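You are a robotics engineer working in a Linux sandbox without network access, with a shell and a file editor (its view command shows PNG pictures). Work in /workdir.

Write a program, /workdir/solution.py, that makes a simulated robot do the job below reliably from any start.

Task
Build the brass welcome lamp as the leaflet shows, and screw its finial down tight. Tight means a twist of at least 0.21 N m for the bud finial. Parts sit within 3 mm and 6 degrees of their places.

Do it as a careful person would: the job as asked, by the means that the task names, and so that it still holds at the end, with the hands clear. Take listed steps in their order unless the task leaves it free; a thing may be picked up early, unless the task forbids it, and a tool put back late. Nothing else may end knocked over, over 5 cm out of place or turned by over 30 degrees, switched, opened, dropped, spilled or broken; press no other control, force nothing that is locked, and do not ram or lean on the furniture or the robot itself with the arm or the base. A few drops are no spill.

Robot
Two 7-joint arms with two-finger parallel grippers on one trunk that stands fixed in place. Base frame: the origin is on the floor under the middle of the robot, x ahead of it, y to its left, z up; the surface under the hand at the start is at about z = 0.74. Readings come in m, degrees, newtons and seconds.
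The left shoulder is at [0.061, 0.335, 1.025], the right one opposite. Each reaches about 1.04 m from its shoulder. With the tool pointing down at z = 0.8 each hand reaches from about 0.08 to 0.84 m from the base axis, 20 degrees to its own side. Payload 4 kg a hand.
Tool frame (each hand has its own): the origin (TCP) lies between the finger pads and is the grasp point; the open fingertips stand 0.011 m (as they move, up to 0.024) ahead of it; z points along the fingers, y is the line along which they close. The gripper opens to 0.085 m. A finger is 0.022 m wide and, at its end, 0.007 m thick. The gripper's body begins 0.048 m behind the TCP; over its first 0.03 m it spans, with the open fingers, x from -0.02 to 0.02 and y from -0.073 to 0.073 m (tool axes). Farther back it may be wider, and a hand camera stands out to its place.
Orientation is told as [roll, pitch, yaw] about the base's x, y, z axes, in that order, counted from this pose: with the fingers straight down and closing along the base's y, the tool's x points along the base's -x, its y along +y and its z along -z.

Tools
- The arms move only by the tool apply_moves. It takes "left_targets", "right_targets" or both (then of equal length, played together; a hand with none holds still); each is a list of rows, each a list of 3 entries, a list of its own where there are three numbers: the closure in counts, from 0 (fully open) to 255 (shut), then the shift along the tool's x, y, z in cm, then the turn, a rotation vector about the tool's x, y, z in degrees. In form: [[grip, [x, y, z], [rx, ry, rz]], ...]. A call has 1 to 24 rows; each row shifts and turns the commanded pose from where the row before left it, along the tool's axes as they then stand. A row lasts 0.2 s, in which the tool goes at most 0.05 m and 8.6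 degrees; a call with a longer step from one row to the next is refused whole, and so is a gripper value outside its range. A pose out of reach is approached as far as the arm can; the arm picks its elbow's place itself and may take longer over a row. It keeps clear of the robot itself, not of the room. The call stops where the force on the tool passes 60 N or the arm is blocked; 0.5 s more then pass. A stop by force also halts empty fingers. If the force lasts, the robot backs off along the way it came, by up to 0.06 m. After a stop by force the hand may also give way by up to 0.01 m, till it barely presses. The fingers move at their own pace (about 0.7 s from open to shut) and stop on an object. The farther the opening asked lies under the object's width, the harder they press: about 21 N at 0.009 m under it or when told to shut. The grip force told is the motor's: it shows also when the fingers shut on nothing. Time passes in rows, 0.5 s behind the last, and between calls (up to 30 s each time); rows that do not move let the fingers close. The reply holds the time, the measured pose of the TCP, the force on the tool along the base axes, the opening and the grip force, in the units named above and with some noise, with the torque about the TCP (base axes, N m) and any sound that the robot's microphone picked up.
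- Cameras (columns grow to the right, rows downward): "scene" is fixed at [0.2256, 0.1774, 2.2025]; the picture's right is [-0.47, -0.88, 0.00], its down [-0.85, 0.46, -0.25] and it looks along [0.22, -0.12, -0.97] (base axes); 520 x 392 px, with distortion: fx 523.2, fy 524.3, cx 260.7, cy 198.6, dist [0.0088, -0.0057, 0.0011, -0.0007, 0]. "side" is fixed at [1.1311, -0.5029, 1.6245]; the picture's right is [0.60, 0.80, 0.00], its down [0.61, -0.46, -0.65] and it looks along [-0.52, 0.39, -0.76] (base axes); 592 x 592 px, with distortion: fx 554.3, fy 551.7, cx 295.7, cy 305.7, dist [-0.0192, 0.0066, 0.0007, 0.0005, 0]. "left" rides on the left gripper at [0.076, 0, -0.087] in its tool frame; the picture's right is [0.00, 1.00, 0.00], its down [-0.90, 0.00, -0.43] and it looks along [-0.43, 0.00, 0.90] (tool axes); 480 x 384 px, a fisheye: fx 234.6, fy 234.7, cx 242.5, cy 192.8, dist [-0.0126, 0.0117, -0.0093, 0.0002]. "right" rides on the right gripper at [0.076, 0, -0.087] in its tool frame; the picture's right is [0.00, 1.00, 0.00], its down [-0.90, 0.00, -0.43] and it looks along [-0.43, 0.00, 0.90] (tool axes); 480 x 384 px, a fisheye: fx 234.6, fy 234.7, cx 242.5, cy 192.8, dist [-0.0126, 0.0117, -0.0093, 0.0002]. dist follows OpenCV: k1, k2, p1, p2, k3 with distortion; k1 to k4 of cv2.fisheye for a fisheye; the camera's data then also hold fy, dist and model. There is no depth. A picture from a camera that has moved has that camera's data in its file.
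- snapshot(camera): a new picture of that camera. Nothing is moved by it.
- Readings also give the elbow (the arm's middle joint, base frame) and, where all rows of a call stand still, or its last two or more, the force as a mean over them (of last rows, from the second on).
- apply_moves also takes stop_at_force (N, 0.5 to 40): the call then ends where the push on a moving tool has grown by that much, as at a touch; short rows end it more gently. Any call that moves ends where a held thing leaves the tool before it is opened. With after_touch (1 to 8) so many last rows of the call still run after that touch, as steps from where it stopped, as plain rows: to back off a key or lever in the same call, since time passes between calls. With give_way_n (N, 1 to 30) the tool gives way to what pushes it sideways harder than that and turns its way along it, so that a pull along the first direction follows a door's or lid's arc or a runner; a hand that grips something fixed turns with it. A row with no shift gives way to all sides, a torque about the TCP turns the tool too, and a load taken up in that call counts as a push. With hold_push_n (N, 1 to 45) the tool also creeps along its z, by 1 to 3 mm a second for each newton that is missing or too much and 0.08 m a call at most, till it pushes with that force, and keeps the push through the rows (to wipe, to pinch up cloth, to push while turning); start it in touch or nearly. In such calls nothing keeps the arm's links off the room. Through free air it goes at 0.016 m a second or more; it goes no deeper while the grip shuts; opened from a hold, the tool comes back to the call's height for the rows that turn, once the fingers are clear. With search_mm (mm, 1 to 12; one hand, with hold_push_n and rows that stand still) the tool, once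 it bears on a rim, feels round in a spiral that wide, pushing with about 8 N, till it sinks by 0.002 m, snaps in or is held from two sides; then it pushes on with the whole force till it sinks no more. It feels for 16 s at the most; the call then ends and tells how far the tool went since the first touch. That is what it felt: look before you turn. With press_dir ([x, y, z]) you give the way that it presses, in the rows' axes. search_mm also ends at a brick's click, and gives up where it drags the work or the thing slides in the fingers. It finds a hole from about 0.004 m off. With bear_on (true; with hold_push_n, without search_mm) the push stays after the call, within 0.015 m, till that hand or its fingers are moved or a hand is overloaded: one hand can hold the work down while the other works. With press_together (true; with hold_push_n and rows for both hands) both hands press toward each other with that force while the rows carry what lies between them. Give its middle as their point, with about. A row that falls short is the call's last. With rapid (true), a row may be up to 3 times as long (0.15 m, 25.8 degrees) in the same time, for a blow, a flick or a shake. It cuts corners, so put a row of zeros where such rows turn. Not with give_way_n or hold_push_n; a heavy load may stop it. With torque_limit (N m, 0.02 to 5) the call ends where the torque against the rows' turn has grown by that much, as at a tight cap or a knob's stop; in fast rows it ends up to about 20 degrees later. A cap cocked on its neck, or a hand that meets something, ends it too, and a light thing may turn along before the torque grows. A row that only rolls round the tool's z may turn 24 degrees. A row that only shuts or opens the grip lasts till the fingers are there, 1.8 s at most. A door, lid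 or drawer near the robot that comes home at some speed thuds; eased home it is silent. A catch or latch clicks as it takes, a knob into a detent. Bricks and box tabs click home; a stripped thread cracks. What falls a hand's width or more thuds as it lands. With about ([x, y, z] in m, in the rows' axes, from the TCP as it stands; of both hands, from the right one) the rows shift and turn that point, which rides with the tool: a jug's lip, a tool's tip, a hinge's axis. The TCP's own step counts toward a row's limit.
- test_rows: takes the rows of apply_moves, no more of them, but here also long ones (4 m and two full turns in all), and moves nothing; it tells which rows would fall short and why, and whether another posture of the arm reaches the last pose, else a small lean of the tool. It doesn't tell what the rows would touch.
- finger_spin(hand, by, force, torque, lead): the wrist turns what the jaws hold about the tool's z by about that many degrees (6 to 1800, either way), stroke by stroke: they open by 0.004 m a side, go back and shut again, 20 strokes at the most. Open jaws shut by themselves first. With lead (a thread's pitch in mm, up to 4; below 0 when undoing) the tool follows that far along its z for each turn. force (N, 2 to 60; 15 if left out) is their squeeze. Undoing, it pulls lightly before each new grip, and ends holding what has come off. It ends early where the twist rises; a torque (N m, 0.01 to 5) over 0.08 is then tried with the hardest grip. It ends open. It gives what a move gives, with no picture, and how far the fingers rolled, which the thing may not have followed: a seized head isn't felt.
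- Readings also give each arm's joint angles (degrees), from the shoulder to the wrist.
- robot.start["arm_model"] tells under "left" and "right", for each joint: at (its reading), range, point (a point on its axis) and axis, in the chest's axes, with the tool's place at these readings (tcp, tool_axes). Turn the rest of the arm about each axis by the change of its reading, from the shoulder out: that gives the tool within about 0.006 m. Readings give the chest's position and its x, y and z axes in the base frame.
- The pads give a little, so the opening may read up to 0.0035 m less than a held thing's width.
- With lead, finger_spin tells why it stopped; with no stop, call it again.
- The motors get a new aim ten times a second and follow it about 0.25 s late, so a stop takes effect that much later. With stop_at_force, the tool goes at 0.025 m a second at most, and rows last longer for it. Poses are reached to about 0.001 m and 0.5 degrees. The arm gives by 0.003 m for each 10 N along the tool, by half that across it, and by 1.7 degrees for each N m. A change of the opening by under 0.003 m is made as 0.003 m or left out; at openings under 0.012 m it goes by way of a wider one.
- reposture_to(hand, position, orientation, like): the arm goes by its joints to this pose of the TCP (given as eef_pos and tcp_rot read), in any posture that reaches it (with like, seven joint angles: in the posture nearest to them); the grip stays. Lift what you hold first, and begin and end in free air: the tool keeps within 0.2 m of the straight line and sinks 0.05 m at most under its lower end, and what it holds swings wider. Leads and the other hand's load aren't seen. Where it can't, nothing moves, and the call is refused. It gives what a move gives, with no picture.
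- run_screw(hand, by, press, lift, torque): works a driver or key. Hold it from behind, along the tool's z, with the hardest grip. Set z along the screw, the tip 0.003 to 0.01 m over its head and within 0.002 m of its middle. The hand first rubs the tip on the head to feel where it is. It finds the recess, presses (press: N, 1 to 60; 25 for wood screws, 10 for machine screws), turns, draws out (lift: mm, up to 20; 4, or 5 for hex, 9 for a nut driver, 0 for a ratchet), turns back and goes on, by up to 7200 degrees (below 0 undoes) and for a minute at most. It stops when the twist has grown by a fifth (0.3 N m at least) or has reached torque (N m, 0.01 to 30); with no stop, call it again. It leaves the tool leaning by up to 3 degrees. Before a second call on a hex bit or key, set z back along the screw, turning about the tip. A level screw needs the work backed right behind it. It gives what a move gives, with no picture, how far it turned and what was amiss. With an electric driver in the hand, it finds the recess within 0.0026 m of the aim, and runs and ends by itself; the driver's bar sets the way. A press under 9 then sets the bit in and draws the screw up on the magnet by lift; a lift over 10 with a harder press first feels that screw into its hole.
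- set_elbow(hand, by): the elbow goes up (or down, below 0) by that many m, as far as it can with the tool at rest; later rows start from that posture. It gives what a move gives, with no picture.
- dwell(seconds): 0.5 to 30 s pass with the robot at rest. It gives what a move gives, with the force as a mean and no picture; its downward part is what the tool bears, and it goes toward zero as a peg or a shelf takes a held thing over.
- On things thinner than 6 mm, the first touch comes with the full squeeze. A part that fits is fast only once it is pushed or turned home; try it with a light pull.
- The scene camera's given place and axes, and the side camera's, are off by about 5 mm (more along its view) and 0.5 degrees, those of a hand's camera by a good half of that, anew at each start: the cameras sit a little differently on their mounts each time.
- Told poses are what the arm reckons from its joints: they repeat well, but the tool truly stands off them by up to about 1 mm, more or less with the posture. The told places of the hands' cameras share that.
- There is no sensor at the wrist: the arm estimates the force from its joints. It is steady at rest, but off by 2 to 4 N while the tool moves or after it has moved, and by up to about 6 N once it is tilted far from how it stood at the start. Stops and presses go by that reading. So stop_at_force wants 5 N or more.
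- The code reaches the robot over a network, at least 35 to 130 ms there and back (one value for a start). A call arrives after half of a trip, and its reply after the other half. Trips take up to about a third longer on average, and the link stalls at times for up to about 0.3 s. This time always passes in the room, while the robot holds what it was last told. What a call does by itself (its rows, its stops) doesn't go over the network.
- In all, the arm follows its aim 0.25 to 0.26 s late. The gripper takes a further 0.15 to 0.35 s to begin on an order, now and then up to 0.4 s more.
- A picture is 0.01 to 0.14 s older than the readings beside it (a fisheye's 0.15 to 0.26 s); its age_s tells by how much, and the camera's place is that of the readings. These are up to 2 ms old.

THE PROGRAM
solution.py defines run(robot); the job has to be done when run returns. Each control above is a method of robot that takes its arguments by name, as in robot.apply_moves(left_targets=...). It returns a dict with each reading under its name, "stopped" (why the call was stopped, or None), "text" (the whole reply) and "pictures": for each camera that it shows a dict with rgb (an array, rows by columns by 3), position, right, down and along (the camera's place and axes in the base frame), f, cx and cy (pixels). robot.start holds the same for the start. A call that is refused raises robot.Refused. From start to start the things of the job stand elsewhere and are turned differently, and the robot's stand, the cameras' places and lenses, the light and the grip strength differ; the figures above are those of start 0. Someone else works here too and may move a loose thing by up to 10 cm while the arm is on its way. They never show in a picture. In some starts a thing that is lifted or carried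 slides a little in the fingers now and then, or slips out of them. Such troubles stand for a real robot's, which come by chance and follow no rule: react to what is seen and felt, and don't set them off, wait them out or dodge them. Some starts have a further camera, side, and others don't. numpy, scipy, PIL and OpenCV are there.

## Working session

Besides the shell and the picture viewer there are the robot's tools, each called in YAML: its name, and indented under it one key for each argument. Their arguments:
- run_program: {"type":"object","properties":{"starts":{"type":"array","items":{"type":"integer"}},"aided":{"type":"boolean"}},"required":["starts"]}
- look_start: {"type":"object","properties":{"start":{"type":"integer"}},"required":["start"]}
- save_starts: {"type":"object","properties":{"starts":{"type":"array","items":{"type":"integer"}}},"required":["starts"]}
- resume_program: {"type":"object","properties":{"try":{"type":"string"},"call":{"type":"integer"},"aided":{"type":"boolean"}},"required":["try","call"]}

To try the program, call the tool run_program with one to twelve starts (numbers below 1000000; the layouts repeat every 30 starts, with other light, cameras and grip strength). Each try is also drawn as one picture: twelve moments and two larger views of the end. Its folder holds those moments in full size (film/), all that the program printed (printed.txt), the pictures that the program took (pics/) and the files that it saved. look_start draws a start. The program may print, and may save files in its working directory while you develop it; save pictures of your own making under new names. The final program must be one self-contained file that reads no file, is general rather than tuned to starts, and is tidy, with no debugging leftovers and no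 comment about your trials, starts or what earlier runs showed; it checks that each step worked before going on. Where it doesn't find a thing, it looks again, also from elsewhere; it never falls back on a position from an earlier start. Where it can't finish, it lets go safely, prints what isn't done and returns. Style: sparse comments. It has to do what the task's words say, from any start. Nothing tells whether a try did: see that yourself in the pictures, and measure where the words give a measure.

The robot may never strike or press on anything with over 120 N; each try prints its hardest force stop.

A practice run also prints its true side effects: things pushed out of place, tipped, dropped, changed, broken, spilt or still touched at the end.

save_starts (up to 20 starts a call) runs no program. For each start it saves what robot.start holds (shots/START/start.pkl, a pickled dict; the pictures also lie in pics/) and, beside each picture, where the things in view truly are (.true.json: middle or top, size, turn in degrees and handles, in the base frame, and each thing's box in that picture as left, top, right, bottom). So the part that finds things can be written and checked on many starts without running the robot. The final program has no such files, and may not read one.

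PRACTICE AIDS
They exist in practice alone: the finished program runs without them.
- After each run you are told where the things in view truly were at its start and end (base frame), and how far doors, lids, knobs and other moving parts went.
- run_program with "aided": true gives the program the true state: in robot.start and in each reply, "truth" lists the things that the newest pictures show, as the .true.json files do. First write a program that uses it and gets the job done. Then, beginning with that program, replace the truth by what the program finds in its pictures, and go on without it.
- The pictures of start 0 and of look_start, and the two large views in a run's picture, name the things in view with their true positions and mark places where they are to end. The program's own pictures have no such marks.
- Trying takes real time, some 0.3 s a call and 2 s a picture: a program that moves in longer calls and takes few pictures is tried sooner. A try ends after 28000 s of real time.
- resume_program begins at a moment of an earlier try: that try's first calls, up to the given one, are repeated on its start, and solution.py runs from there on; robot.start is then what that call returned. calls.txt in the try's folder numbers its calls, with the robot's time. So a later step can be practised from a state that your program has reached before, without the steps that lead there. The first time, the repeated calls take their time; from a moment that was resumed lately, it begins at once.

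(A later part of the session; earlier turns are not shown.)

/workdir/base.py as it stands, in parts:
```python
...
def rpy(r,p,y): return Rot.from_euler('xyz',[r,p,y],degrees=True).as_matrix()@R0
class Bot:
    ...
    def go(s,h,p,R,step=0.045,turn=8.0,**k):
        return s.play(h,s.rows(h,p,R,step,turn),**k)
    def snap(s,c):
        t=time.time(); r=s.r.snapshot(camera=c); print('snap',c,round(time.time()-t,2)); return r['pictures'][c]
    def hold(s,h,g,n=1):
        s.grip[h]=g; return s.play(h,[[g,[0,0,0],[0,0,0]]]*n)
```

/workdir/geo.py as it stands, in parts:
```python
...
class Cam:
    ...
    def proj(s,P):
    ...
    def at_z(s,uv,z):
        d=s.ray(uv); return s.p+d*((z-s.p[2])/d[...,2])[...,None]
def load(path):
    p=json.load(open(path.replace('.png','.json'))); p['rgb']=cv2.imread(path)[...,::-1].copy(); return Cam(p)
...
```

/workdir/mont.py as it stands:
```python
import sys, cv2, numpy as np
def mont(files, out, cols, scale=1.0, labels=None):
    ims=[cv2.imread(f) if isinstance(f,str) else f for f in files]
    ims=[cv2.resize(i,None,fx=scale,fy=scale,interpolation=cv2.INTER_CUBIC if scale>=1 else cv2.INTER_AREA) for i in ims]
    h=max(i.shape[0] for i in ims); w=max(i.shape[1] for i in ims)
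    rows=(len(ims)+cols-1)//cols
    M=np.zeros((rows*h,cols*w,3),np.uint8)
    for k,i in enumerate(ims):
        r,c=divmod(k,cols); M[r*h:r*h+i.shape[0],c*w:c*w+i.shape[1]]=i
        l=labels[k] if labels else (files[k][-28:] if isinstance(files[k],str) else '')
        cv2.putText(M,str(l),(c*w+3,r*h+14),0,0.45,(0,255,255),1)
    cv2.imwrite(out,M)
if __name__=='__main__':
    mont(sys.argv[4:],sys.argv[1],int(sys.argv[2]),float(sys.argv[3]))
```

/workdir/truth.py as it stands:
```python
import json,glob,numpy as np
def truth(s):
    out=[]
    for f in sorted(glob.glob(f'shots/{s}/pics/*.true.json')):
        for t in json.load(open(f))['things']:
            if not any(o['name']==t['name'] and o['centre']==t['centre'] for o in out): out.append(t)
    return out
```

```bash
cd /workdir; grep -n "stopped\|PART" runs/007_start0/printed.txt | cut -c1-260; grep -B1 "snap left" runs/007_start0/printed.txt | grep mv | cut -c1-150; python3 mont.py v/a.png 5 0.8 $(ls runs/007_start0/pics/*right.png | tail -n +2 | head -30)
```

```text
51:PART bell tcp over table 0.04600000000000004
59:mv right 6 t 60.1 [0.472, 0.134, 0.9867] [177.8, 52.7, 88.4] F [-0.9, 8.8, 3.3] M [-0.03, 0.19, -0.48] w 0.0853 0.1 stopped in row 6 (right hand): the arm was blocked (forearm on something outside); the commanded pose is now the measured one [] 1.17
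83:PART ball tcp over table 0.039000000000000035
91:mv right 6 t 104.2 [0.4707, 0.1367, 0.9757] [179.3, 54.6, 89.6] F [-1.4, 7.8, 2.4] M [0.08, 0.32, -0.41] w 0.0853 0.1 stopped in row 6 (right hand): the arm was blocked (forearm on something outside); the commanded pose is now the measured one [] 0.99
115:PART hub tcp over table 0.04300000000000004
123:mv right 6 t 144.5 [0.4695, 0.1257, 0.9618] [179.1, 57.2, 89.8] F [-1.2, 8.2, 2.7] M [0.11, 0.07, -0.2] w 0.0853 0.0 stopped in row 6 (right hand): the arm was blocked (forearm on something outside); the commanded pose is now the measured one [] 1.0
147:PART cap tcp over table 0.020000000000000018
155:mv right 6 t 184.8 [0.4712, 0.1378, 0.9787] [178.6, 54.5, 88.8] F [-1.0, 7.9, 2.8] M [0.06, 0.13, -0.26] w 0.0853 0.1 stopped in row 6 (right hand): the arm was blocked (upper arm on something outside); the commanded pose is now the measured one [] 0.87
179:PART spool tcp over table 0.05500000000000005
187:mv right 6 t 225.6 [0.4698, 0.1358, 0.958] [178.1, 55.9, 88.4] F [-1.4, 7.7, 3.4] M [0.04, 0.23, -0.21] w 0.0853 0.2 stopped in row 6 (right hand): the arm was blocked (upper arm on something outside); the commanded pose is now the measured one [] 0.63
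211:PART sdish tcp over table 0.03700000000000003
219:mv right 6 t 268.0 [0.4706, 0.1264, 0.9641] [178.8, 56.4, 89.4] F [-0.9, 8.3, 2.2] M [0.06, 0.15, -0.23] w 0.0853 0.0 stopped in row 6 (right hand): the arm was blocked (upper arm on something outside); the commanded pose is now the measured one [] 0.97
243:PART dish tcp over table 0.03300000000000003
251:mv right 6 t 307.4 [0.4694, 0.1058, 0.9683] [178.5, 53.8, 89.0] F [-1.3, 8.4, 3.0] M [0.05, 0.24, -0.2] w 0.0853 0.2 stopped in row 6 (right hand): the arm was blocked; the commanded pose is now the measured one [] 0.82
270:mv left 2 t 333.4 [0.5197, -0.1484, 0.7992] [-0.3, 4.1, 90.2] F [1.2, 1.7, 2.0] M [-0.33, 0.2, 0.09] w 0.0635 0.0 stopped in row 2 (right hand): the arm was blocked (hand on the other arm); the commanded pose is now the measured one [] 0.35
275:PART cup tcp over table 0.03700000000000003
283:mv right 6 t 348.3 [0.471, 0.1291, 0.966] [178.5, 64.0, 88.7] F [-1.5, 8.7, 3.0] M [0.02, 0.14, -0.41] w 0.0853 0.0 stopped in row 5 (right hand): the arm was blocked (upper arm on something outside); the commanded pose is now the measured one [] 0.6
293:mv left 3 t 361.6 [0.4856, -0.1378, 0.8733] [4.9, -8.1, 91.3] F [-1.6, 0.2, 3.2] M [-0.16, -0.17, -0.3] w 0.0633 0.1 stopped in row 3 (left hand): the arm was blocked; the commanded pose is now the measured one [] 0.6
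mv left 1 t 40.0 [0.7142, 0.0097, 0.8303] [-0.6, -0.2, 89.6] F [-0.2, 0.5, 1.6] M [-0.08, 0.12, -0.04] w 0.0853 0.0 None [] 0.46
mv left 1 t 45.6 [0.7163, 0.0073, 0.7862] [0.1, 0.1, 90.3] F [-1.3, 1.6, 1.4] M [-0.19, -0.03, 0.01] w 0.0288 20.1 None [] 0.65
mv left 1 t 87.4 [0.5651, -0.0401, 0.8302] [-0.2, 0.2, 89.8] F [-0.1, 1.8, 1.0] M [-0.19, 0.07, -0.03] w 0.0853 0.1 None [] 0.27
mv left 1 t 91.9 [0.5641, -0.0393, 0.7787] [-0.2, 0.3, 89.8] F [-1.0, 1.7, 1.0] M [-0.08, -0.08, -0.03] w 0.0387 21.2 None [] 0.78
mv left 1 t 128.6 [0.5601, 0.3631, 0.8313] [-0.4, -0.1, 90.3] F [0.1, 0.3, 1.4] M [-0.04, 0.08, -0.11] w 0.0853 0.1 None [] 0.59
mv left 1 t 133.0 [0.5589, 0.3634, 0.7833] [0.0, -0.3, 90.3] F [0.2, 0.2, 0.7] M [-0.04, -0.09, 0.03] w 0.0267 20.8 None [] 0.79
mv left 1 t 169.1 [0.4514, 0.0332, 0.8297] [-0.1, 0.0, 89.9] F [-1.0, 1.2, 0.3] M [-0.04, -0.08, -0.01] w 0.0853 0.0 None [] 0.23
mv left 1 t 173.0 [0.4516, 0.0328, 0.7603] [0.2, -0.2, 90.4] F [-1.6, 0.9, 0.9] M [-0.1, -0.02, 0.03] w 0.062 20.6 None [] 0.59
mv left 1 t 206.7 [0.7847, 0.361, 0.8294] [0.2, -0.1, 90.0] F [0.4, -1.5, -0.3] M [0.15, 0.15, -0.17] w 0.0853 0.1 None [] 0.22
mv left 1 t 210.9 [0.7851, 0.3607, 0.7949] [0.2, -0.1, 90.0] F [-1.2, 1.8, -0.3] M [-0.2, -0.07, -0.12] w 0.0275 20.9 None [] 0.61
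mv left 1 t 251.0 [0.6828, 0.335, 0.8312] [-0.4, 0.1, 90.0] F [0.1, -1.0, -0.8] M [0.19, 0.09, -0.05] w 0.0853 0.0 None [] 0.2
mv left 1 t 255.5 [0.6821, 0.3363, 0.7763] [-0.1, -0.1, 90.0] F [-2.3, 0.1, 0.4] M [0.04, -0.18, -0.06] w 0.0248 20.7 None [] 0.62
mv left 1 t 290.9 [0.6535, 0.1786, 0.8304] [0.0, 0.1, 90.1] F [0.8, 0.5, 1.2] M [-0.02, 0.2, -0.03] w 0.0853 0.1 None [] 0.34
mv left 1 t 296.1 [0.6546, 0.1779, 0.7728] [0.1, 0.1, 90.1] F [-2.3, 1.7, 2.1] M [-0.16, -0.04, 0.03] w 0.026 20.5 None [] 0.95
mv left 1 t 330.6 [0.5236, -0.1573, 0.8572] [-0.7, 5.4, 90.4] F [4.6, -3.7, 33.8] M [-2.29, 0.46, 0.4] w 0.0848 0.0 None [] 0.22
mv left 1 t 335.0 [0.5192, -0.1474, 0.8016] [-0.4, 2.5, 90.3] F [0.1, 2.3, 4.3] M [-0.56, 0.01, 0.04] w 0.0 15.5 None [] 0.43
```

View /workdir/v/a.png

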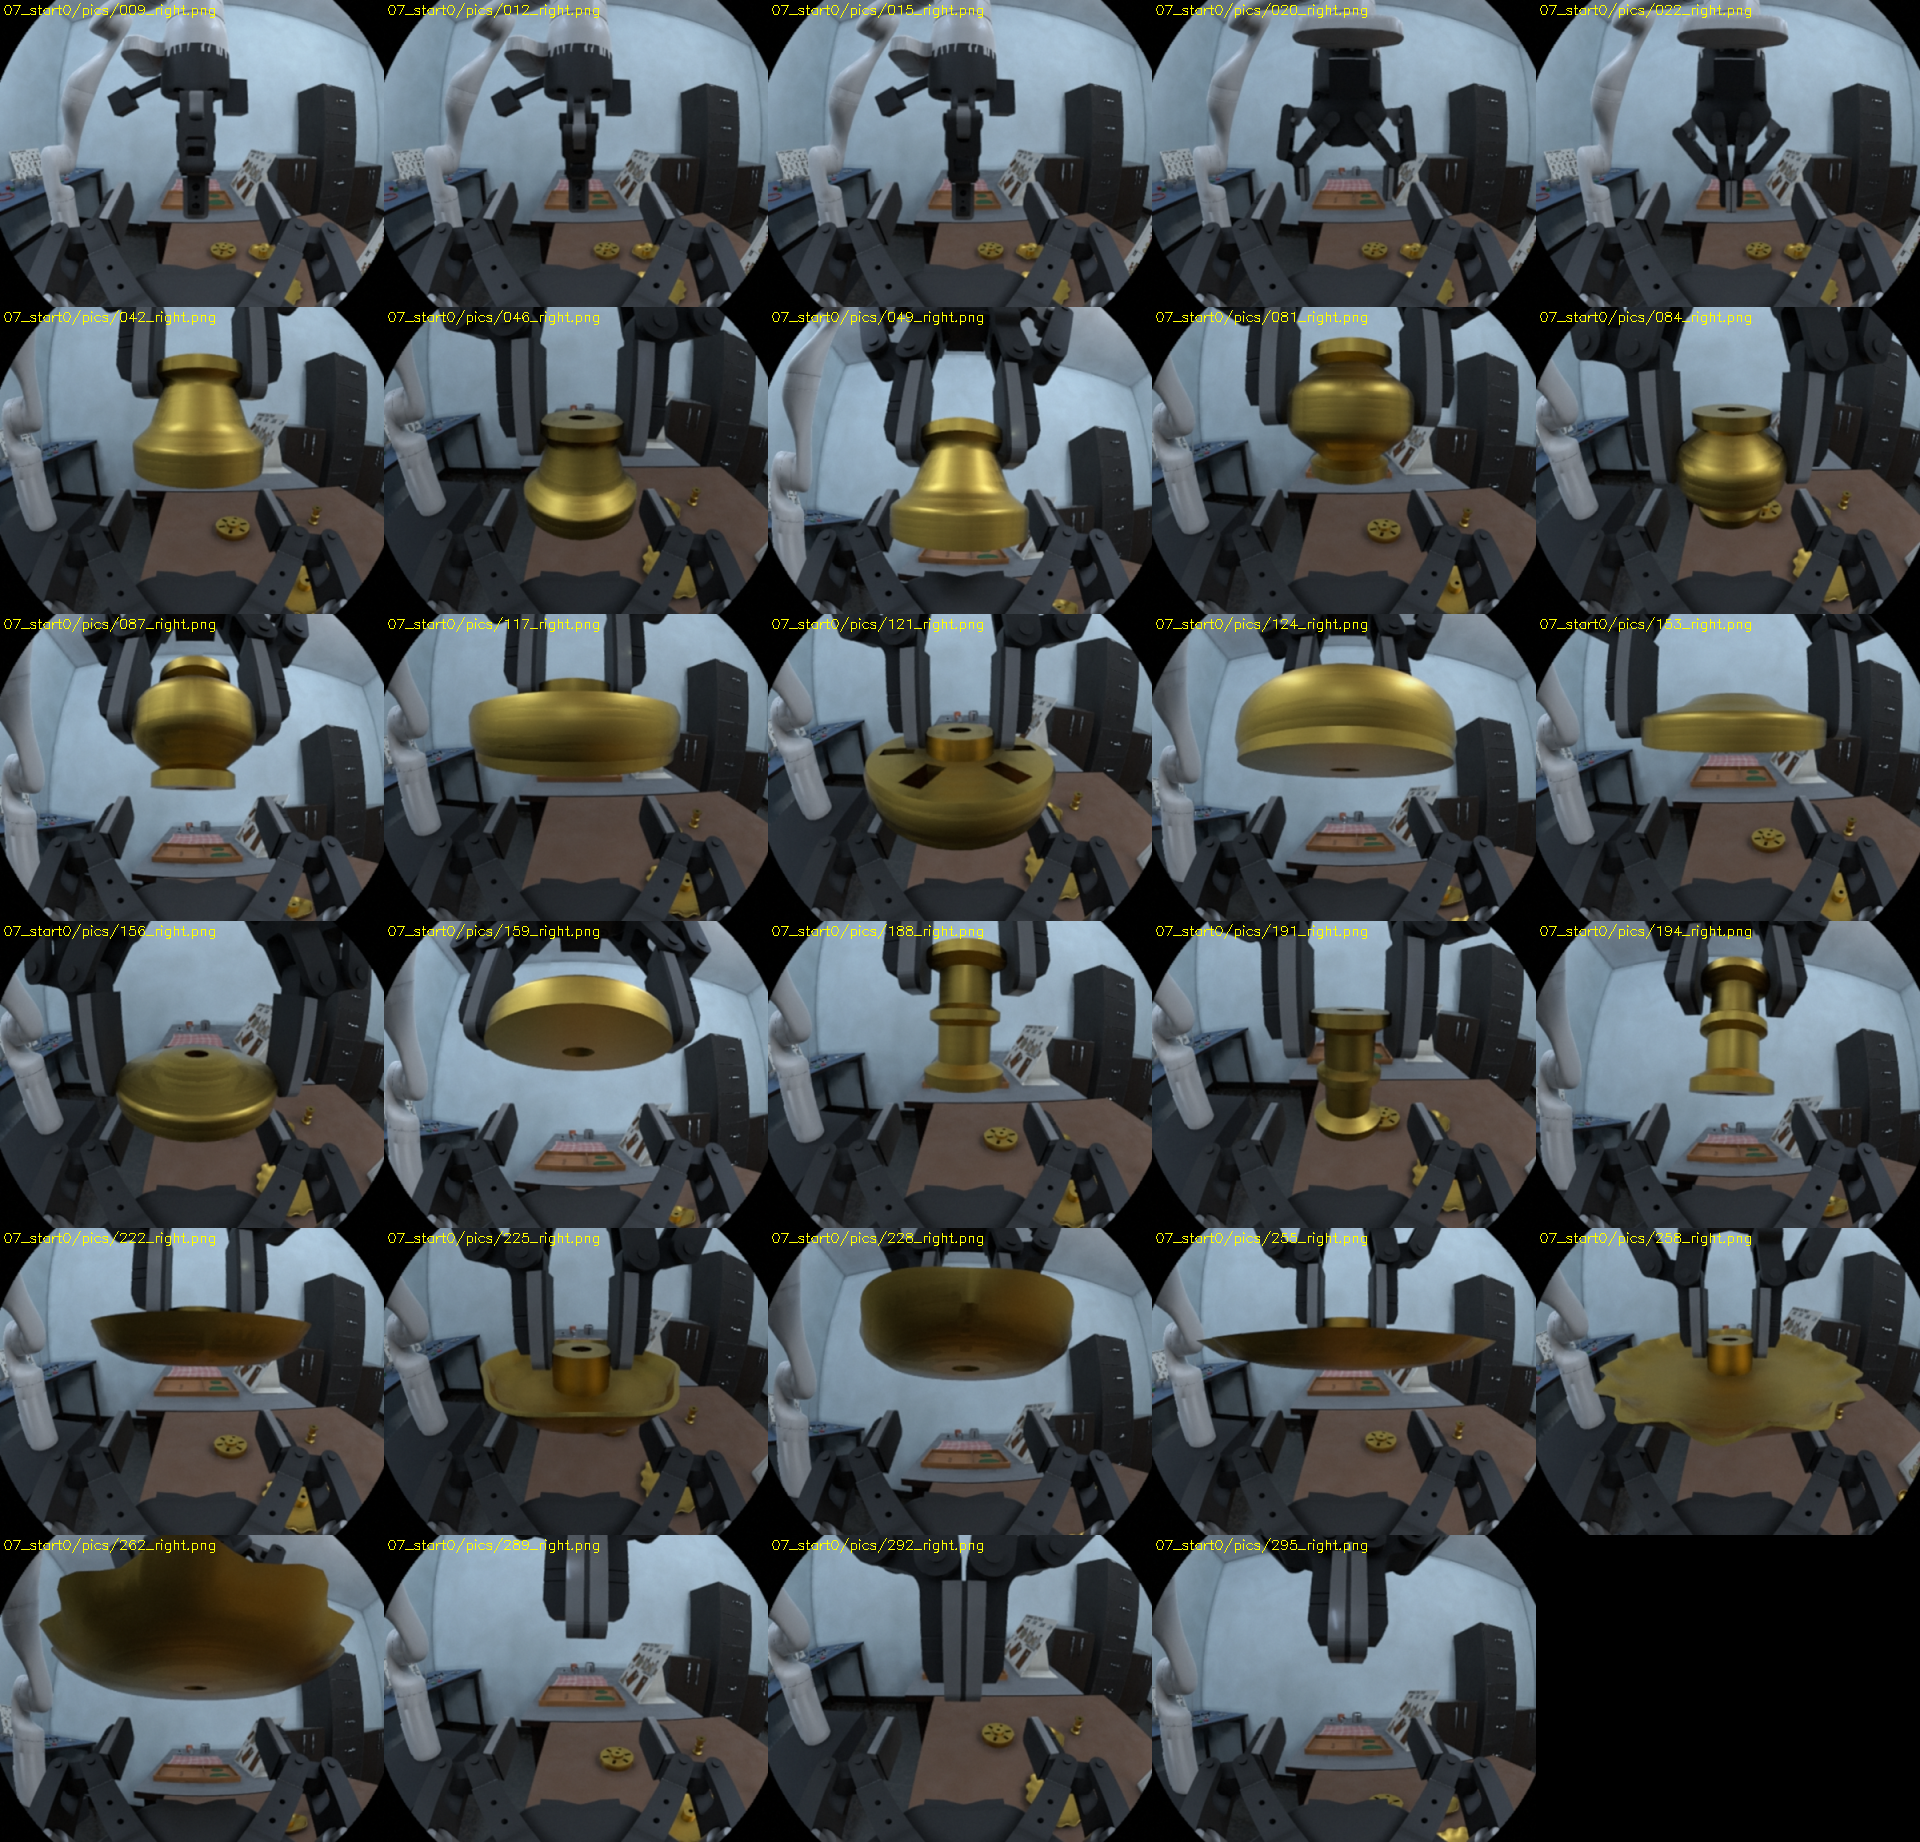

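View /workdir/runs/007_start0/film.png

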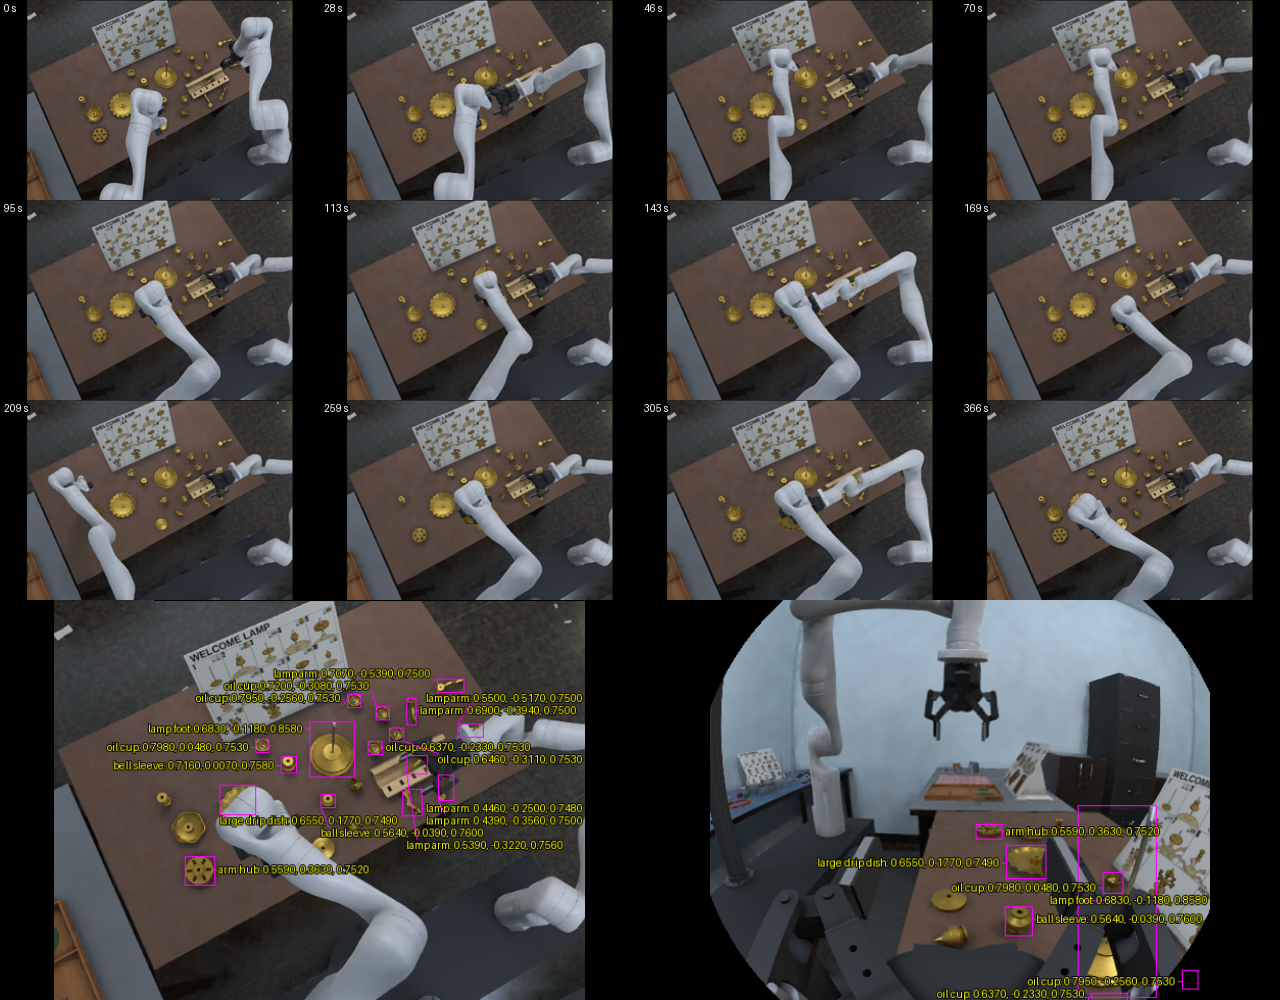

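```bash
cd /workdir; cat > rect.py <<'E'
from geo import *
from mont import mont
def rect(c,o,ex,ez,W,H,s=0.0001,grid=0.005,gain=1.0):
    U,V=np.meshgrid(np.arange(W[0],W[1],s),np.arange(H[1],H[0],-s))
    P=np.array(o)+U[...,None]*np.array(ex)+V[...,None]*np.array(ez)
    uv=c.proj(P).astype(np.float32); I=cv2.remap(c.rgb[...,::-1].copy(),uv[...,0],uv[...,1],cv2.INTER_CUBIC)
    I=(255*np.clip(I/255.*gain,0,1)**0.8).astype(np.uint8); J=I.copy()
    if grid:
        for g in np.arange(np.ceil(W[0]/grid),W[1]/grid):
            x=int(round((g*grid-W[0])/s)); cv2.line(J,(x,0),(x,J.shape[0]),(255,255,0) if g%2==0 else (128,128,0),1)
            if g%2==0: cv2.putText(I,'%d'%round(g*grid*1000),(x+2,J.shape[0]-5),0,0.4,(0,0,255),1);cv2.putText(J,'%d'%round(g*grid*1000),(x+2,J.shape[0]-5),0,0.4,(0,0,255),1)
        for g in np.arange(np.ceil(H[0]/grid),H[1]/grid):
            y=int(round((H[1]-g*grid)/s)); cv2.line(J,(0,y),(J.shape[1],y),(255,255,0) if g%2==0 else (128,128,0),1)
            if g%2==0: cv2.putText(I,'%d'%round(g*grid*1000),(2,y-2),0,0.4,(0,0,255),1);cv2.putText(J,'%d'%round(g*grid*1000),(2,y-2),0,0.4,(0,0,255),1)
    return cv2.addWeighted(I,0.7,J,0.3,0)
E
python3 -c "
from rect import *
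d='runs/007_start0/pics/'
ims=[rect(load(d+f+'_right.png'),(0.47,0.08,1.03),(1,0,0),(0,0,1),(-0.12,0.12),(-0.04,0.22),0.0003,0.01,1.5) for f in ('009','012','020','022')]
mont(ims,'v/a.png',2,1,list('abcd'))
"
```

```text
(no output)
```

View /workdir/v/a.png

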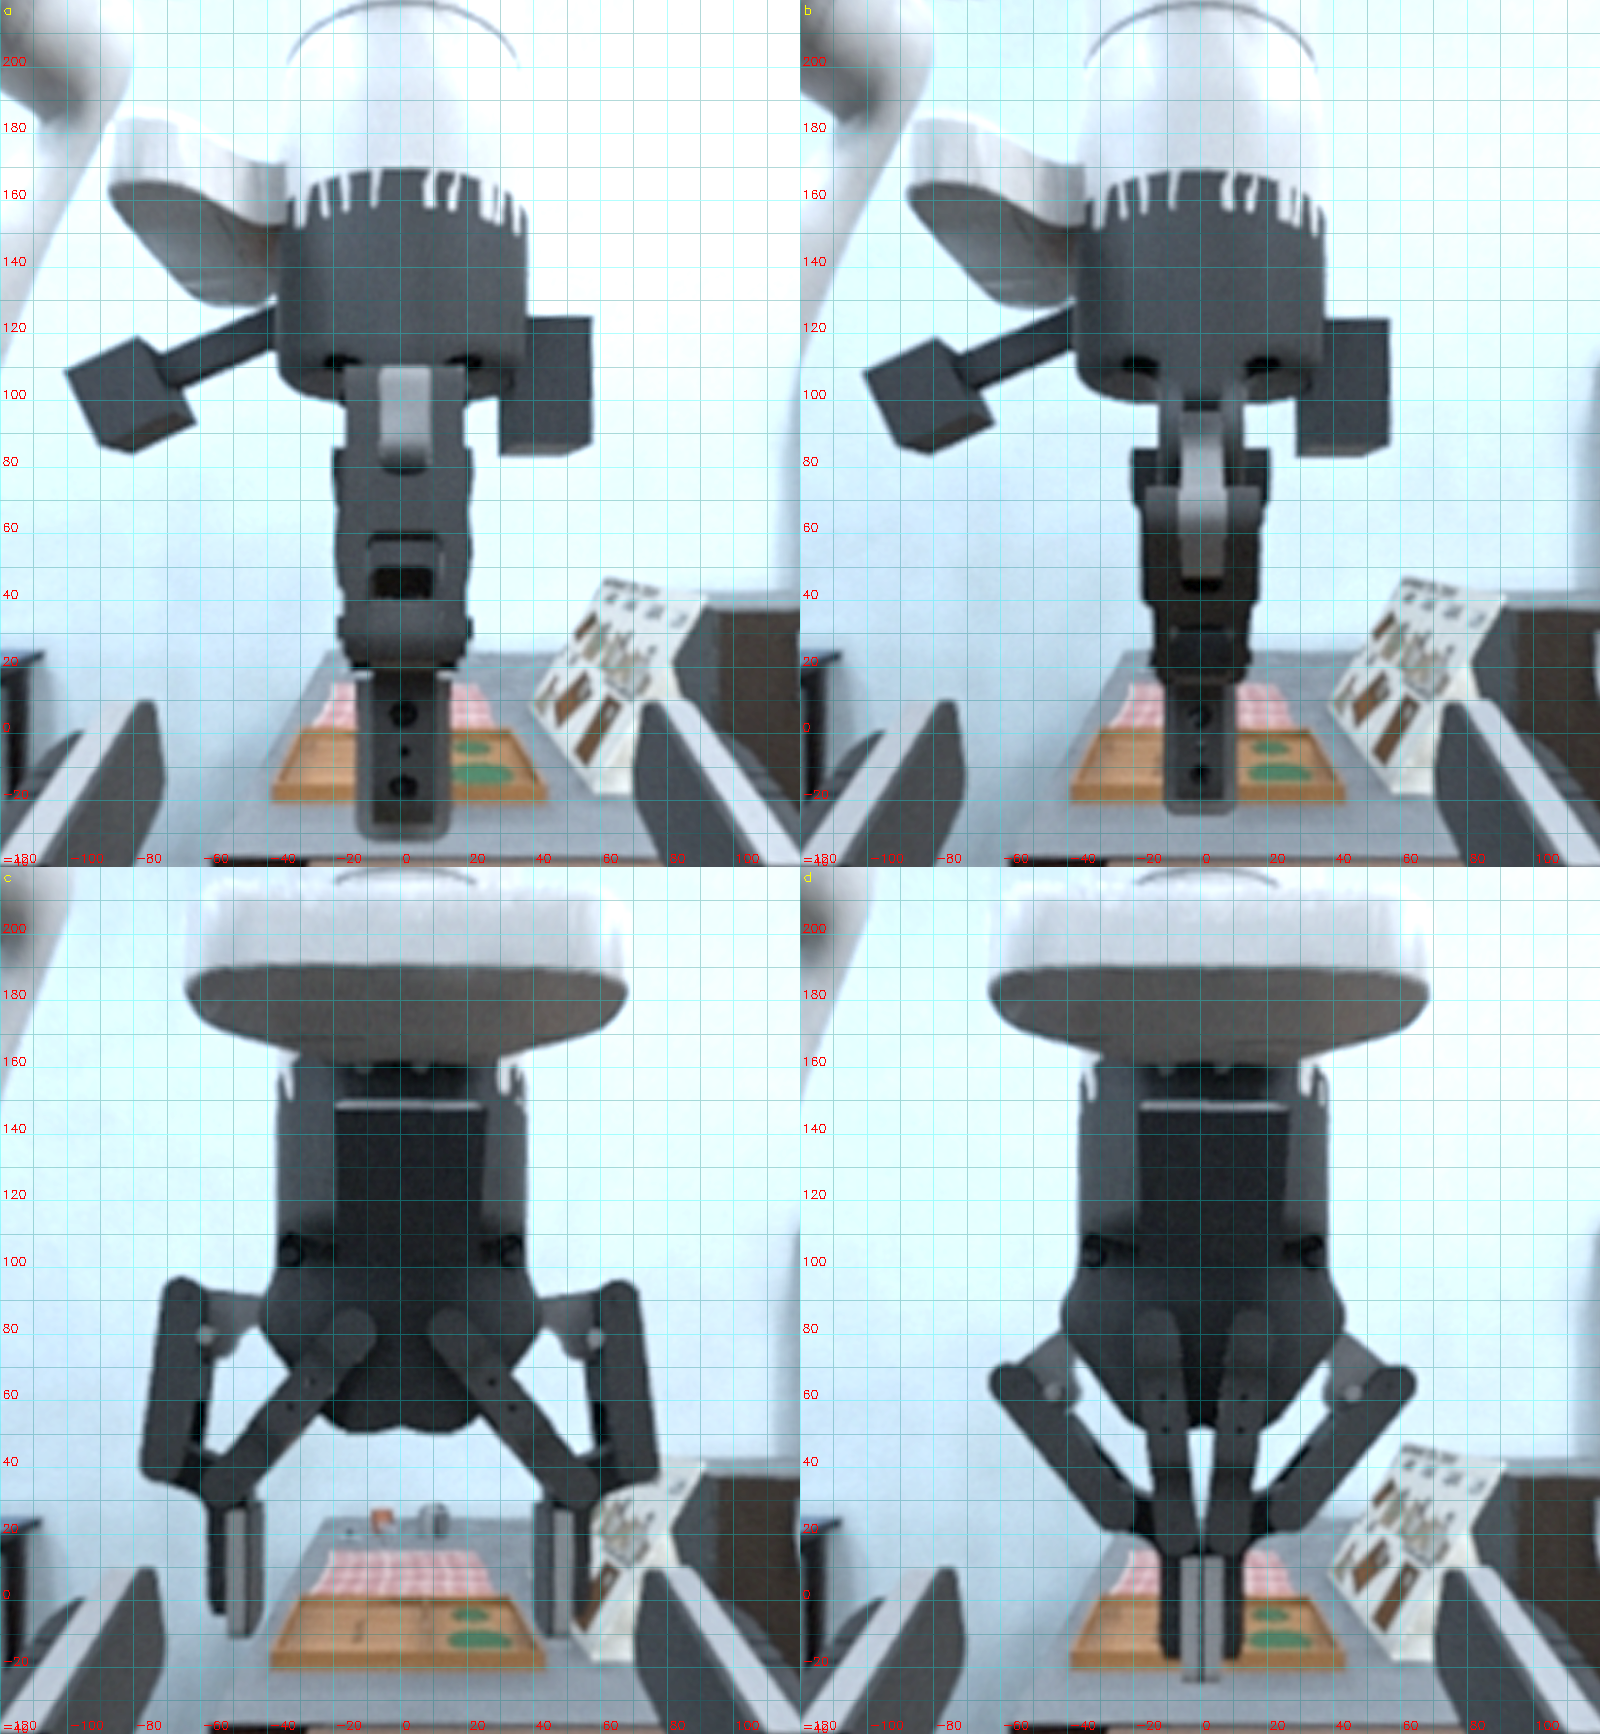

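```bash
cd /workdir; python3 -c "
from rect import *
d='runs/007_start0/pics/'
ims=[];lab=[]
for f,n,t in (('042','bell',.046),('081','ball',.039),('188','spool',.055),('117','hub',.043),('153','cap',.02),('222','sdish',.037)):
    c=load(d+f+'_right.png'); print(n,c.p)
    ims.append(rect(c,(0.47,0.08,1.03-t),(1,0,0),(0,0,1),(-0.048,0.048),(-0.008,0.052),0.0001,0.005,1.1)); lab.append(n)
mont(ims,'v/a.png',2,1,lab)
"
```

```text
bell [0.4703 0.0174 1.0018]
ball [0.4694 0.0188 1.0114]
spool [0.4701 0.0185 0.9953]
hub [0.4706 0.0055 0.9998]
cap [0.4697 0.0187 1.0166]
sdish [0.4695 0.0063 1.0044]
```

View /workdir/v/a.png

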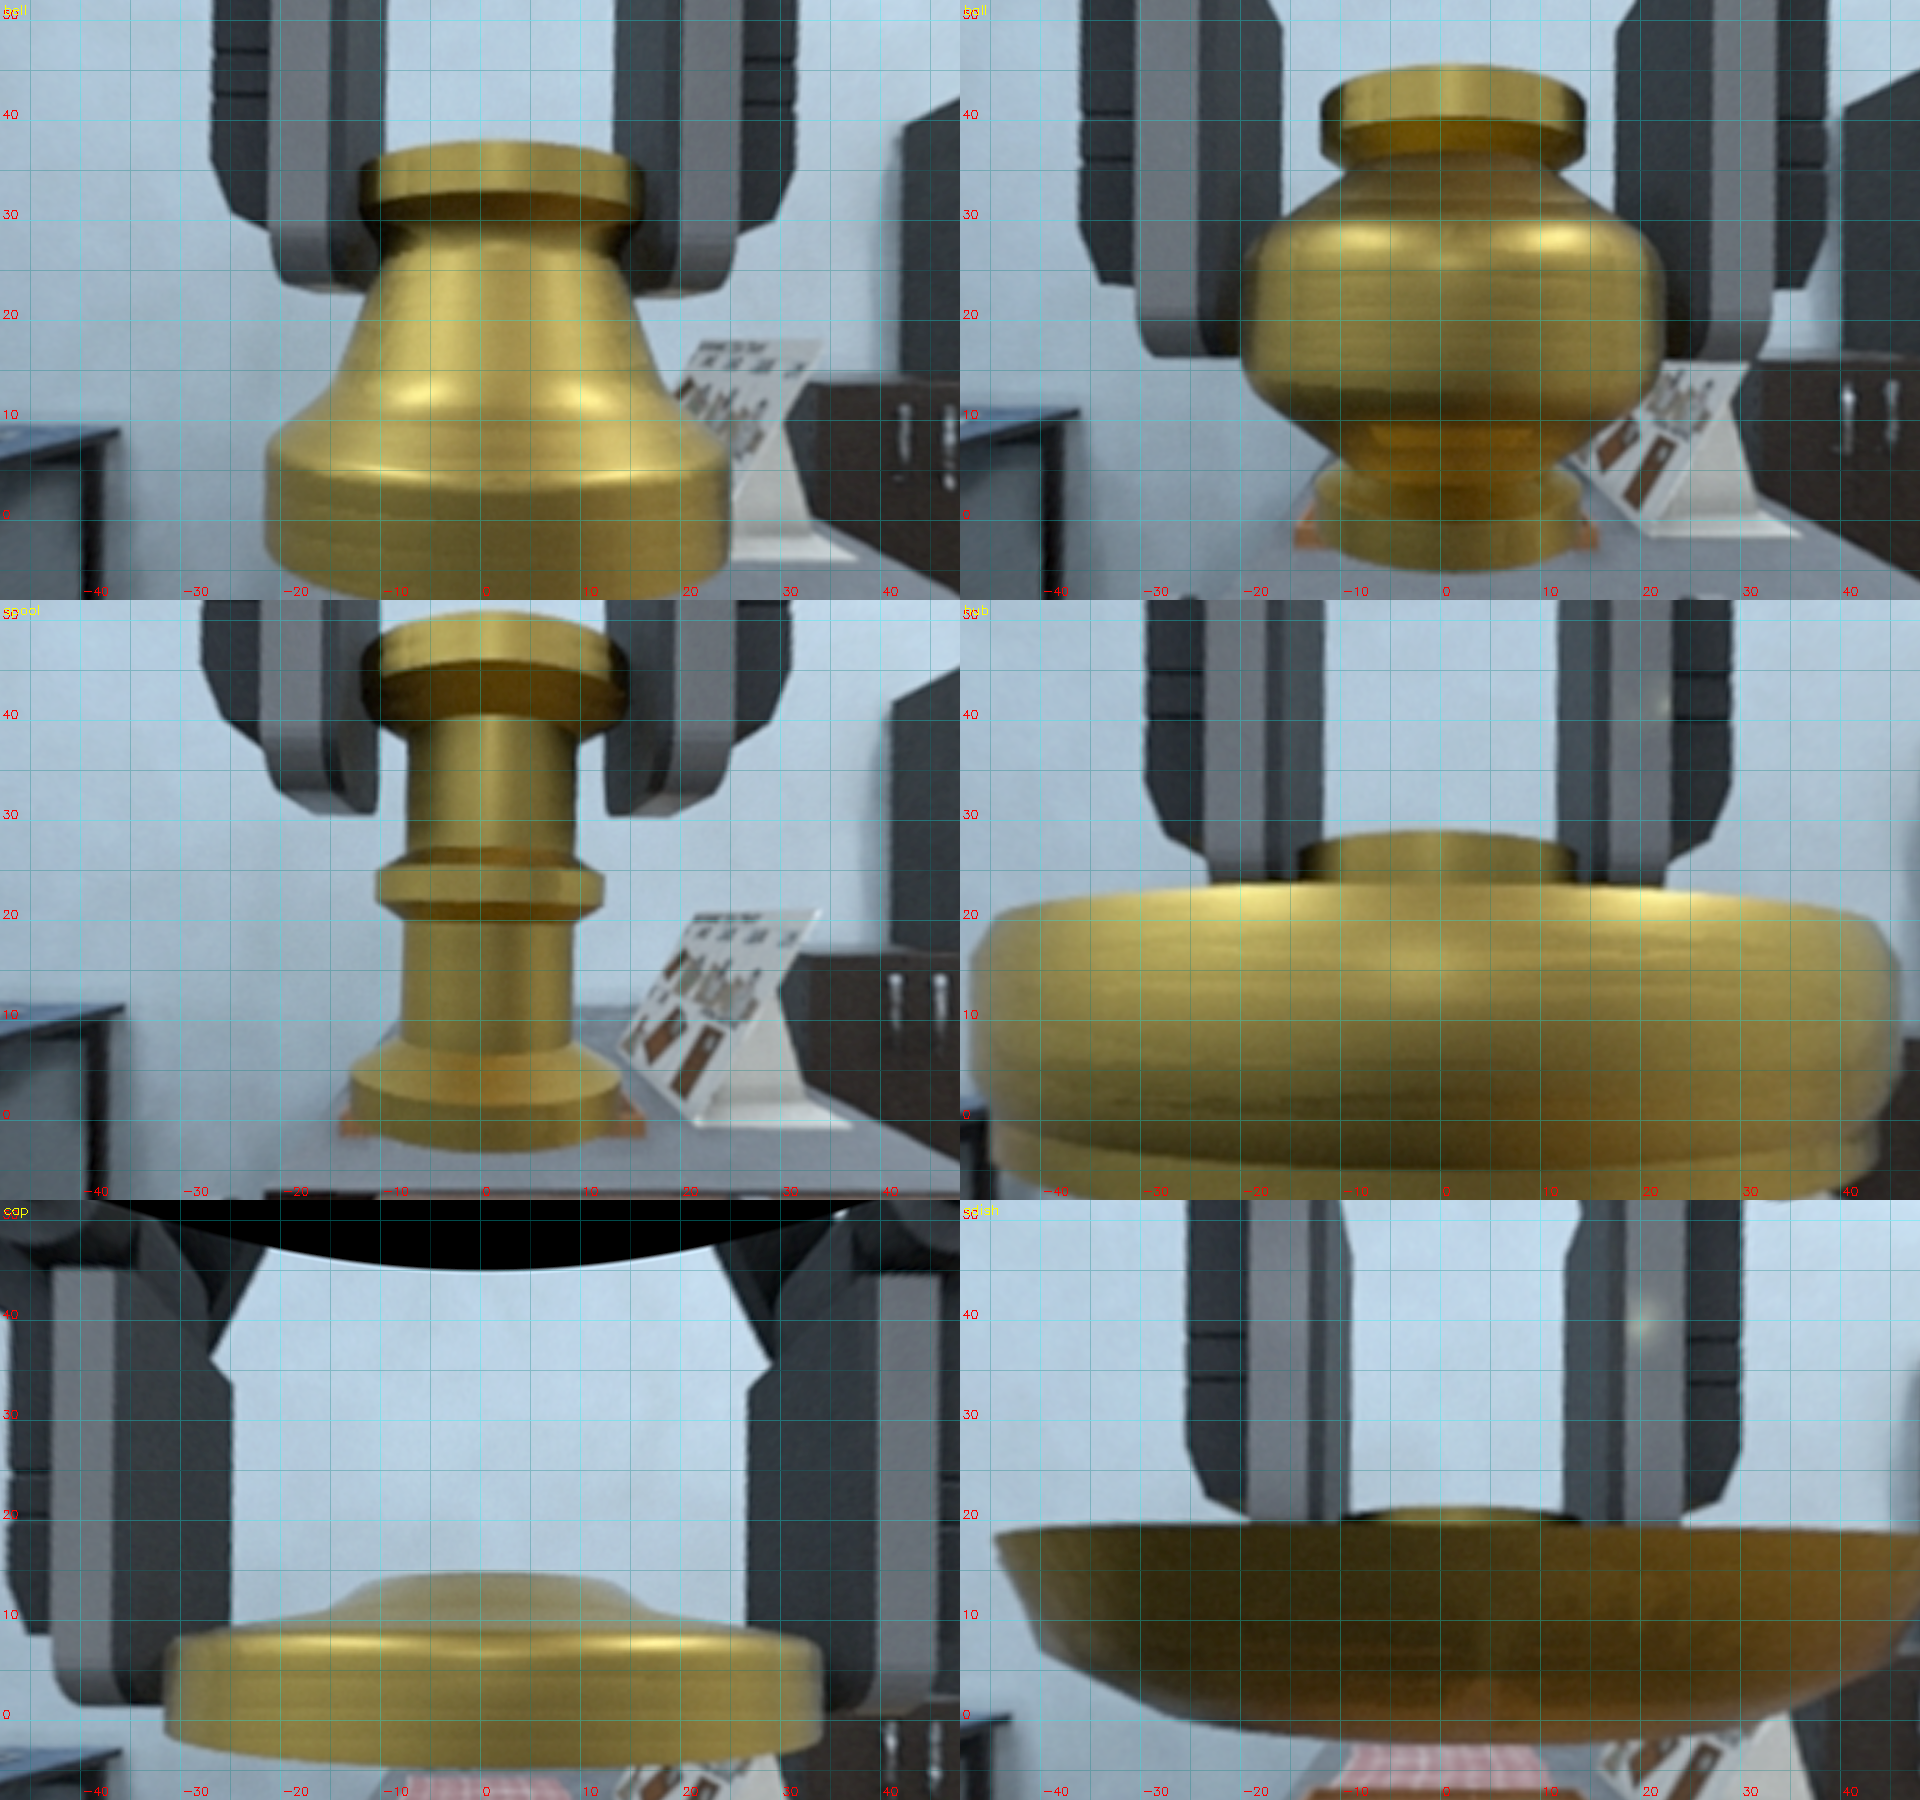

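```bash
cd /workdir; python3 -c "
from truth import *
from geo import *
for t in truth(4): print(t['name'],t['centre'],t['yaw'])
c=load('shots/4/pics/000_left.png')
cv2.imwrite('v/a.png',cv2.resize(c.rgb[...,::-1],None,fx=2.5,fy=2.5,interpolation=cv2.INTER_CUBIC))
"
```

```text
lamp foot [0.514, 0.159, 0.858] 180.0
bell sleeve [0.372, 0.193, 0.758] -56.0
large drip dish [0.555, 0.37, 0.749] -87.0
ball sleeve [0.692, 0.166, 0.76] -28.0
arm hub [0.391, 0.593, 0.752] 152.0
lamp arm [0.326, -0.118, 0.75] -176.0
oil cup [0.602, 0.007, 0.753] -86.0
lamp arm [0.44, 0.028, 0.75] -33.0
oil cup [0.633, -0.338, 0.753] -127.0
lamp arm [0.358, 0.062, 0.75] -86.0
oil cup [0.631, -0.206, 0.753] -91.0
lamp arm [0.427, -0.352, 0.75] -159.0
oil cup [0.749, -0.146, 0.753] 92.0
lamp arm [0.334, -0.041, 0.75] 52.0
oil cup [0.529, -0.229, 0.753] 9.0
lamp arm [0.335, -0.222, 0.75] 83.0
```

View /workdir/v/a.png

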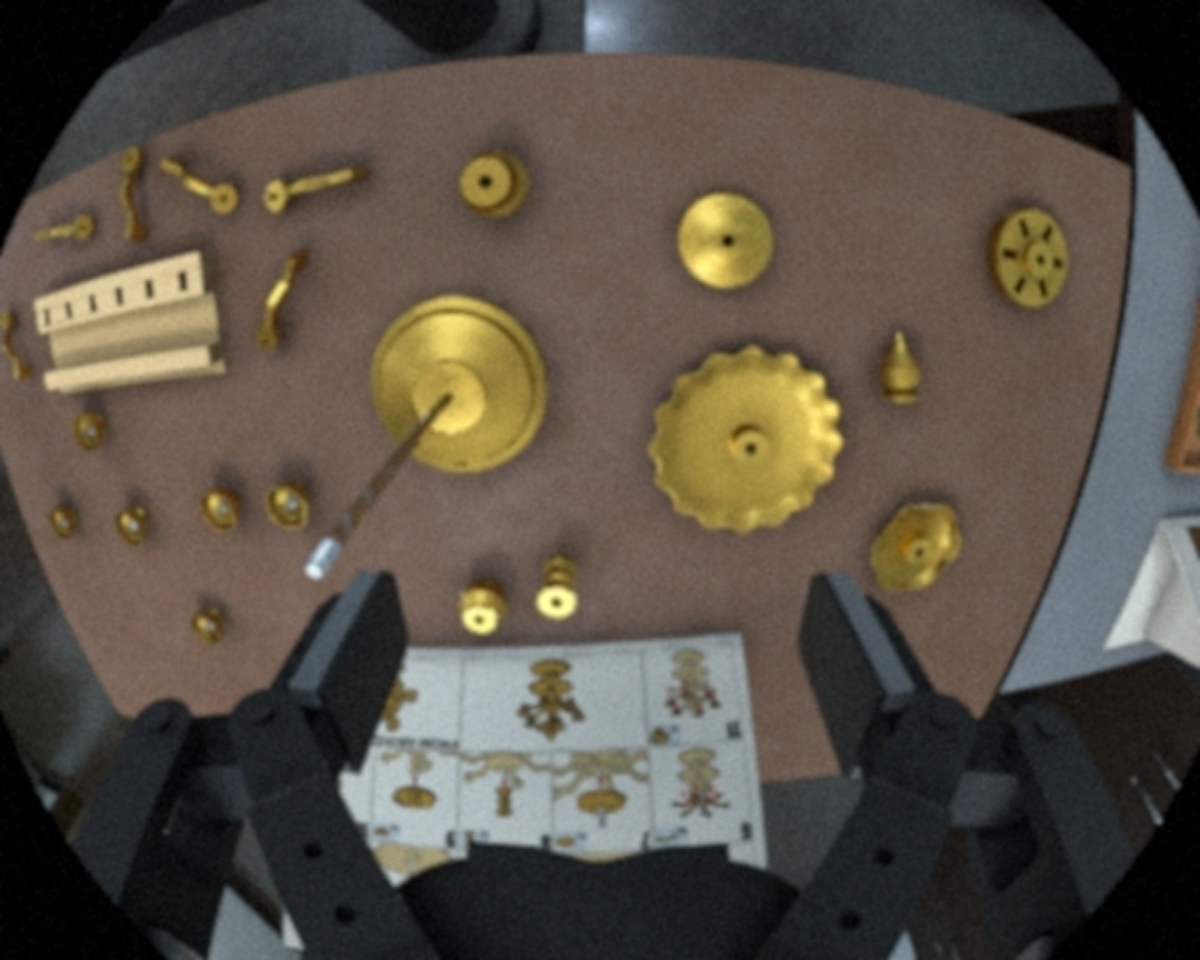

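```bash
cd /workdir; python3 -c "
from geo import *
c=load('shots/4/pics/000_left.png'); print(c.at_z(np.array([[900,378],[899,335],[902,402]])/2.5-0.3,0.755))
print(c.at_z(np.array([[490,184],[750,447],[1040,260]])/2.5-0.3,np.array([0.775,0.758,0.765])))
"
cat > ex1.py <<'E'
CAM=np.array([0.076,0,-0.087])
def run(robot):
    b=Bot(robot)
    S=np.array([0.45,0.0,1.1])
    def view(c,el):
        e=np.radians(el); z=np.array([0,np.cos(e),np.sin(e)]); y=np.array([1.,0,0]); R=np.c_[np.cross(y,z),y,z]
        return np.array(c)-R@CAM,R
    def look(h):
        b.hold(h,b.grip[h]); b.snap(h)
    b.go('left',[0.45,0.4,1.1],rpy(0,0,0))
    b.go('right',[0.47,-0.3,1.05],rpy(0,0,135)); b.go('right',[0.47,-0.3,1.05],rpy(0,0,270))
    b.go('right',[0.43,-0.15,0.85],rpy(0,0,270)); look('right')
    b.go('right',[0.43,-0.15,0.81],rpy(0,0,270)); look('right')
    b.go('right',[0.43,-0.22,0.85],rpy(0,-35,270)); look('right')
    b.go('right',[0.43,-0.28,0.80],rpy(0,-35,270)); look('right')
    b.go('right',[0.47,-0.3,1.05],rpy(0,0,270))
    b.go('right',*view([0.514,-0.05,0.975],-10))
    b.go('right',*view([0.514,0.159-0.075,0.975],-10)); look('right')
    b.go('right',*view([0.514,0.159-0.065,0.985],0)); look('right')
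    b.go('right',*view([0.514,0.159-0.035,1.02],10)); look('right')
    b.go('right',*view([0.514,0.159-0.12,0.99],0))
    b.go('right',*view([0.514,0.159-0.13,0.90],-15)); look('right')
    park=view([0.45,-0.5,1.1],0)
    b.go('right',*view([0.5,-0.1,1.05],0)); b.go('right',*park)
    parts=[('arm',(0.44,0.028),0.775,0.008,147),('cup',(0.602,0.007),0.777,0.038,90),('finial',(0.497,0.490),0.770,0.032,180)]
    for n,xy,z,w,yaw in parts:
        R=rpy(0,0,yaw)
        b.go('left',[0.4,0.3,1.06],R)
        b.go('left',[*xy,1.06],R)
        b.go('left',[*xy,0.83],R); look('left')
        b.hold('left',int(255*(1-min(0.085,w+0.025)/0.085)))
        b.go('left',[*xy,z],R); b.hold('left',255); b.snap('left')
        b.go('left',[*xy,1.06],R); b.go('left',S,rpy(0,0,90))
        print('PART',n,'tcp over table',z-0.74)
        mid=S[2]-(z-0.755)
        b.go('right',*view([S[0],S[1]-0.18,mid],0))
        for Rl,d,dz in ((rpy(0,0,90),0.075,0),(rpy(0,0,180),0.06,-0.005),(rpy(0,0,180),0.06,0.015),(rpy(0,0,225),0.065,0),(rpy(0,0,270),0.075,0),(rpy(0,-45,270),0.075,0.01)):
            b.go('left',S,Rl)
            b.go('right',*view([S[0],S[1]-d,mid+dz],5)); look('right')
        b.go('right',*park)
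        b.go('left',S,R)
        b.go('left',[*xy,1.06],R);b.go('left',[*xy,z+0.01],R);b.go('left',[*xy,z+0.0005],R)
        b.hold('left',int(255*(1-min(0.085,w+0.025)/0.085))); b.go('left',[*xy,1.06],R); b.hold('left',0)
    b.go('left',[0.45,0.3,1.06],rpy(0,0,135));b.go('left',[0.45,0.3,1.06],rpy(0,0,30))
    b.go('left',[0.45,0.26,0.9],rpy(0,0,0)); look('left')
    b.go('left',[0.47,0.27,0.81],rpy(0,-30,0)); look('left')
    b.go('left',[0.47,0.27,0.9],rpy(0,0,0))
    b.go('left',[0.58,0.37,0.83],rpy(0,0,0)); look('left')
    b.go('left',[0.63,0.37,0.79],rpy(0,0,0)); look('left')
    b.go('left',[0.63,0.37,0.83],rpy(0,0,0))
    b.go('left',[0.42,0.593,0.83],rpy(0,0,0)); look('left')
    b.go('left',[0.467,0.593,0.77],rpy(0,0,0)); look('left')
    b.go('left',[0.467,0.593,0.85],rpy(0,0,0))
    b.go('left',[0.74,0.53,0.83],rpy(0,0,0)); look('left')
    b.go('left',[0.76,0.53,0.79],rpy(0,0,0)); look('left')
E
cat base.py ex1.py > solution.py
```

```text
[[0.49483652 0.48375681 0.755     ]
 [0.46245901 0.47788871 0.755     ]
 [0.51343691 0.4888284  0.755     ]]
[[0.36915303 0.19570171 0.775     ]
 [0.55055247 0.36948029 0.758     ]
 [0.38785585 0.59772591 0.765     ]]
```

```bash
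cd /workdir; sed -i "s/('finial',(0.497,0.490),0.770,0.032,180)/('finial',(0.499,0.482),0.769,0.04,192)/" ex1.py; cat base.py ex1.py > solution.py
```

```text
(no output)
```

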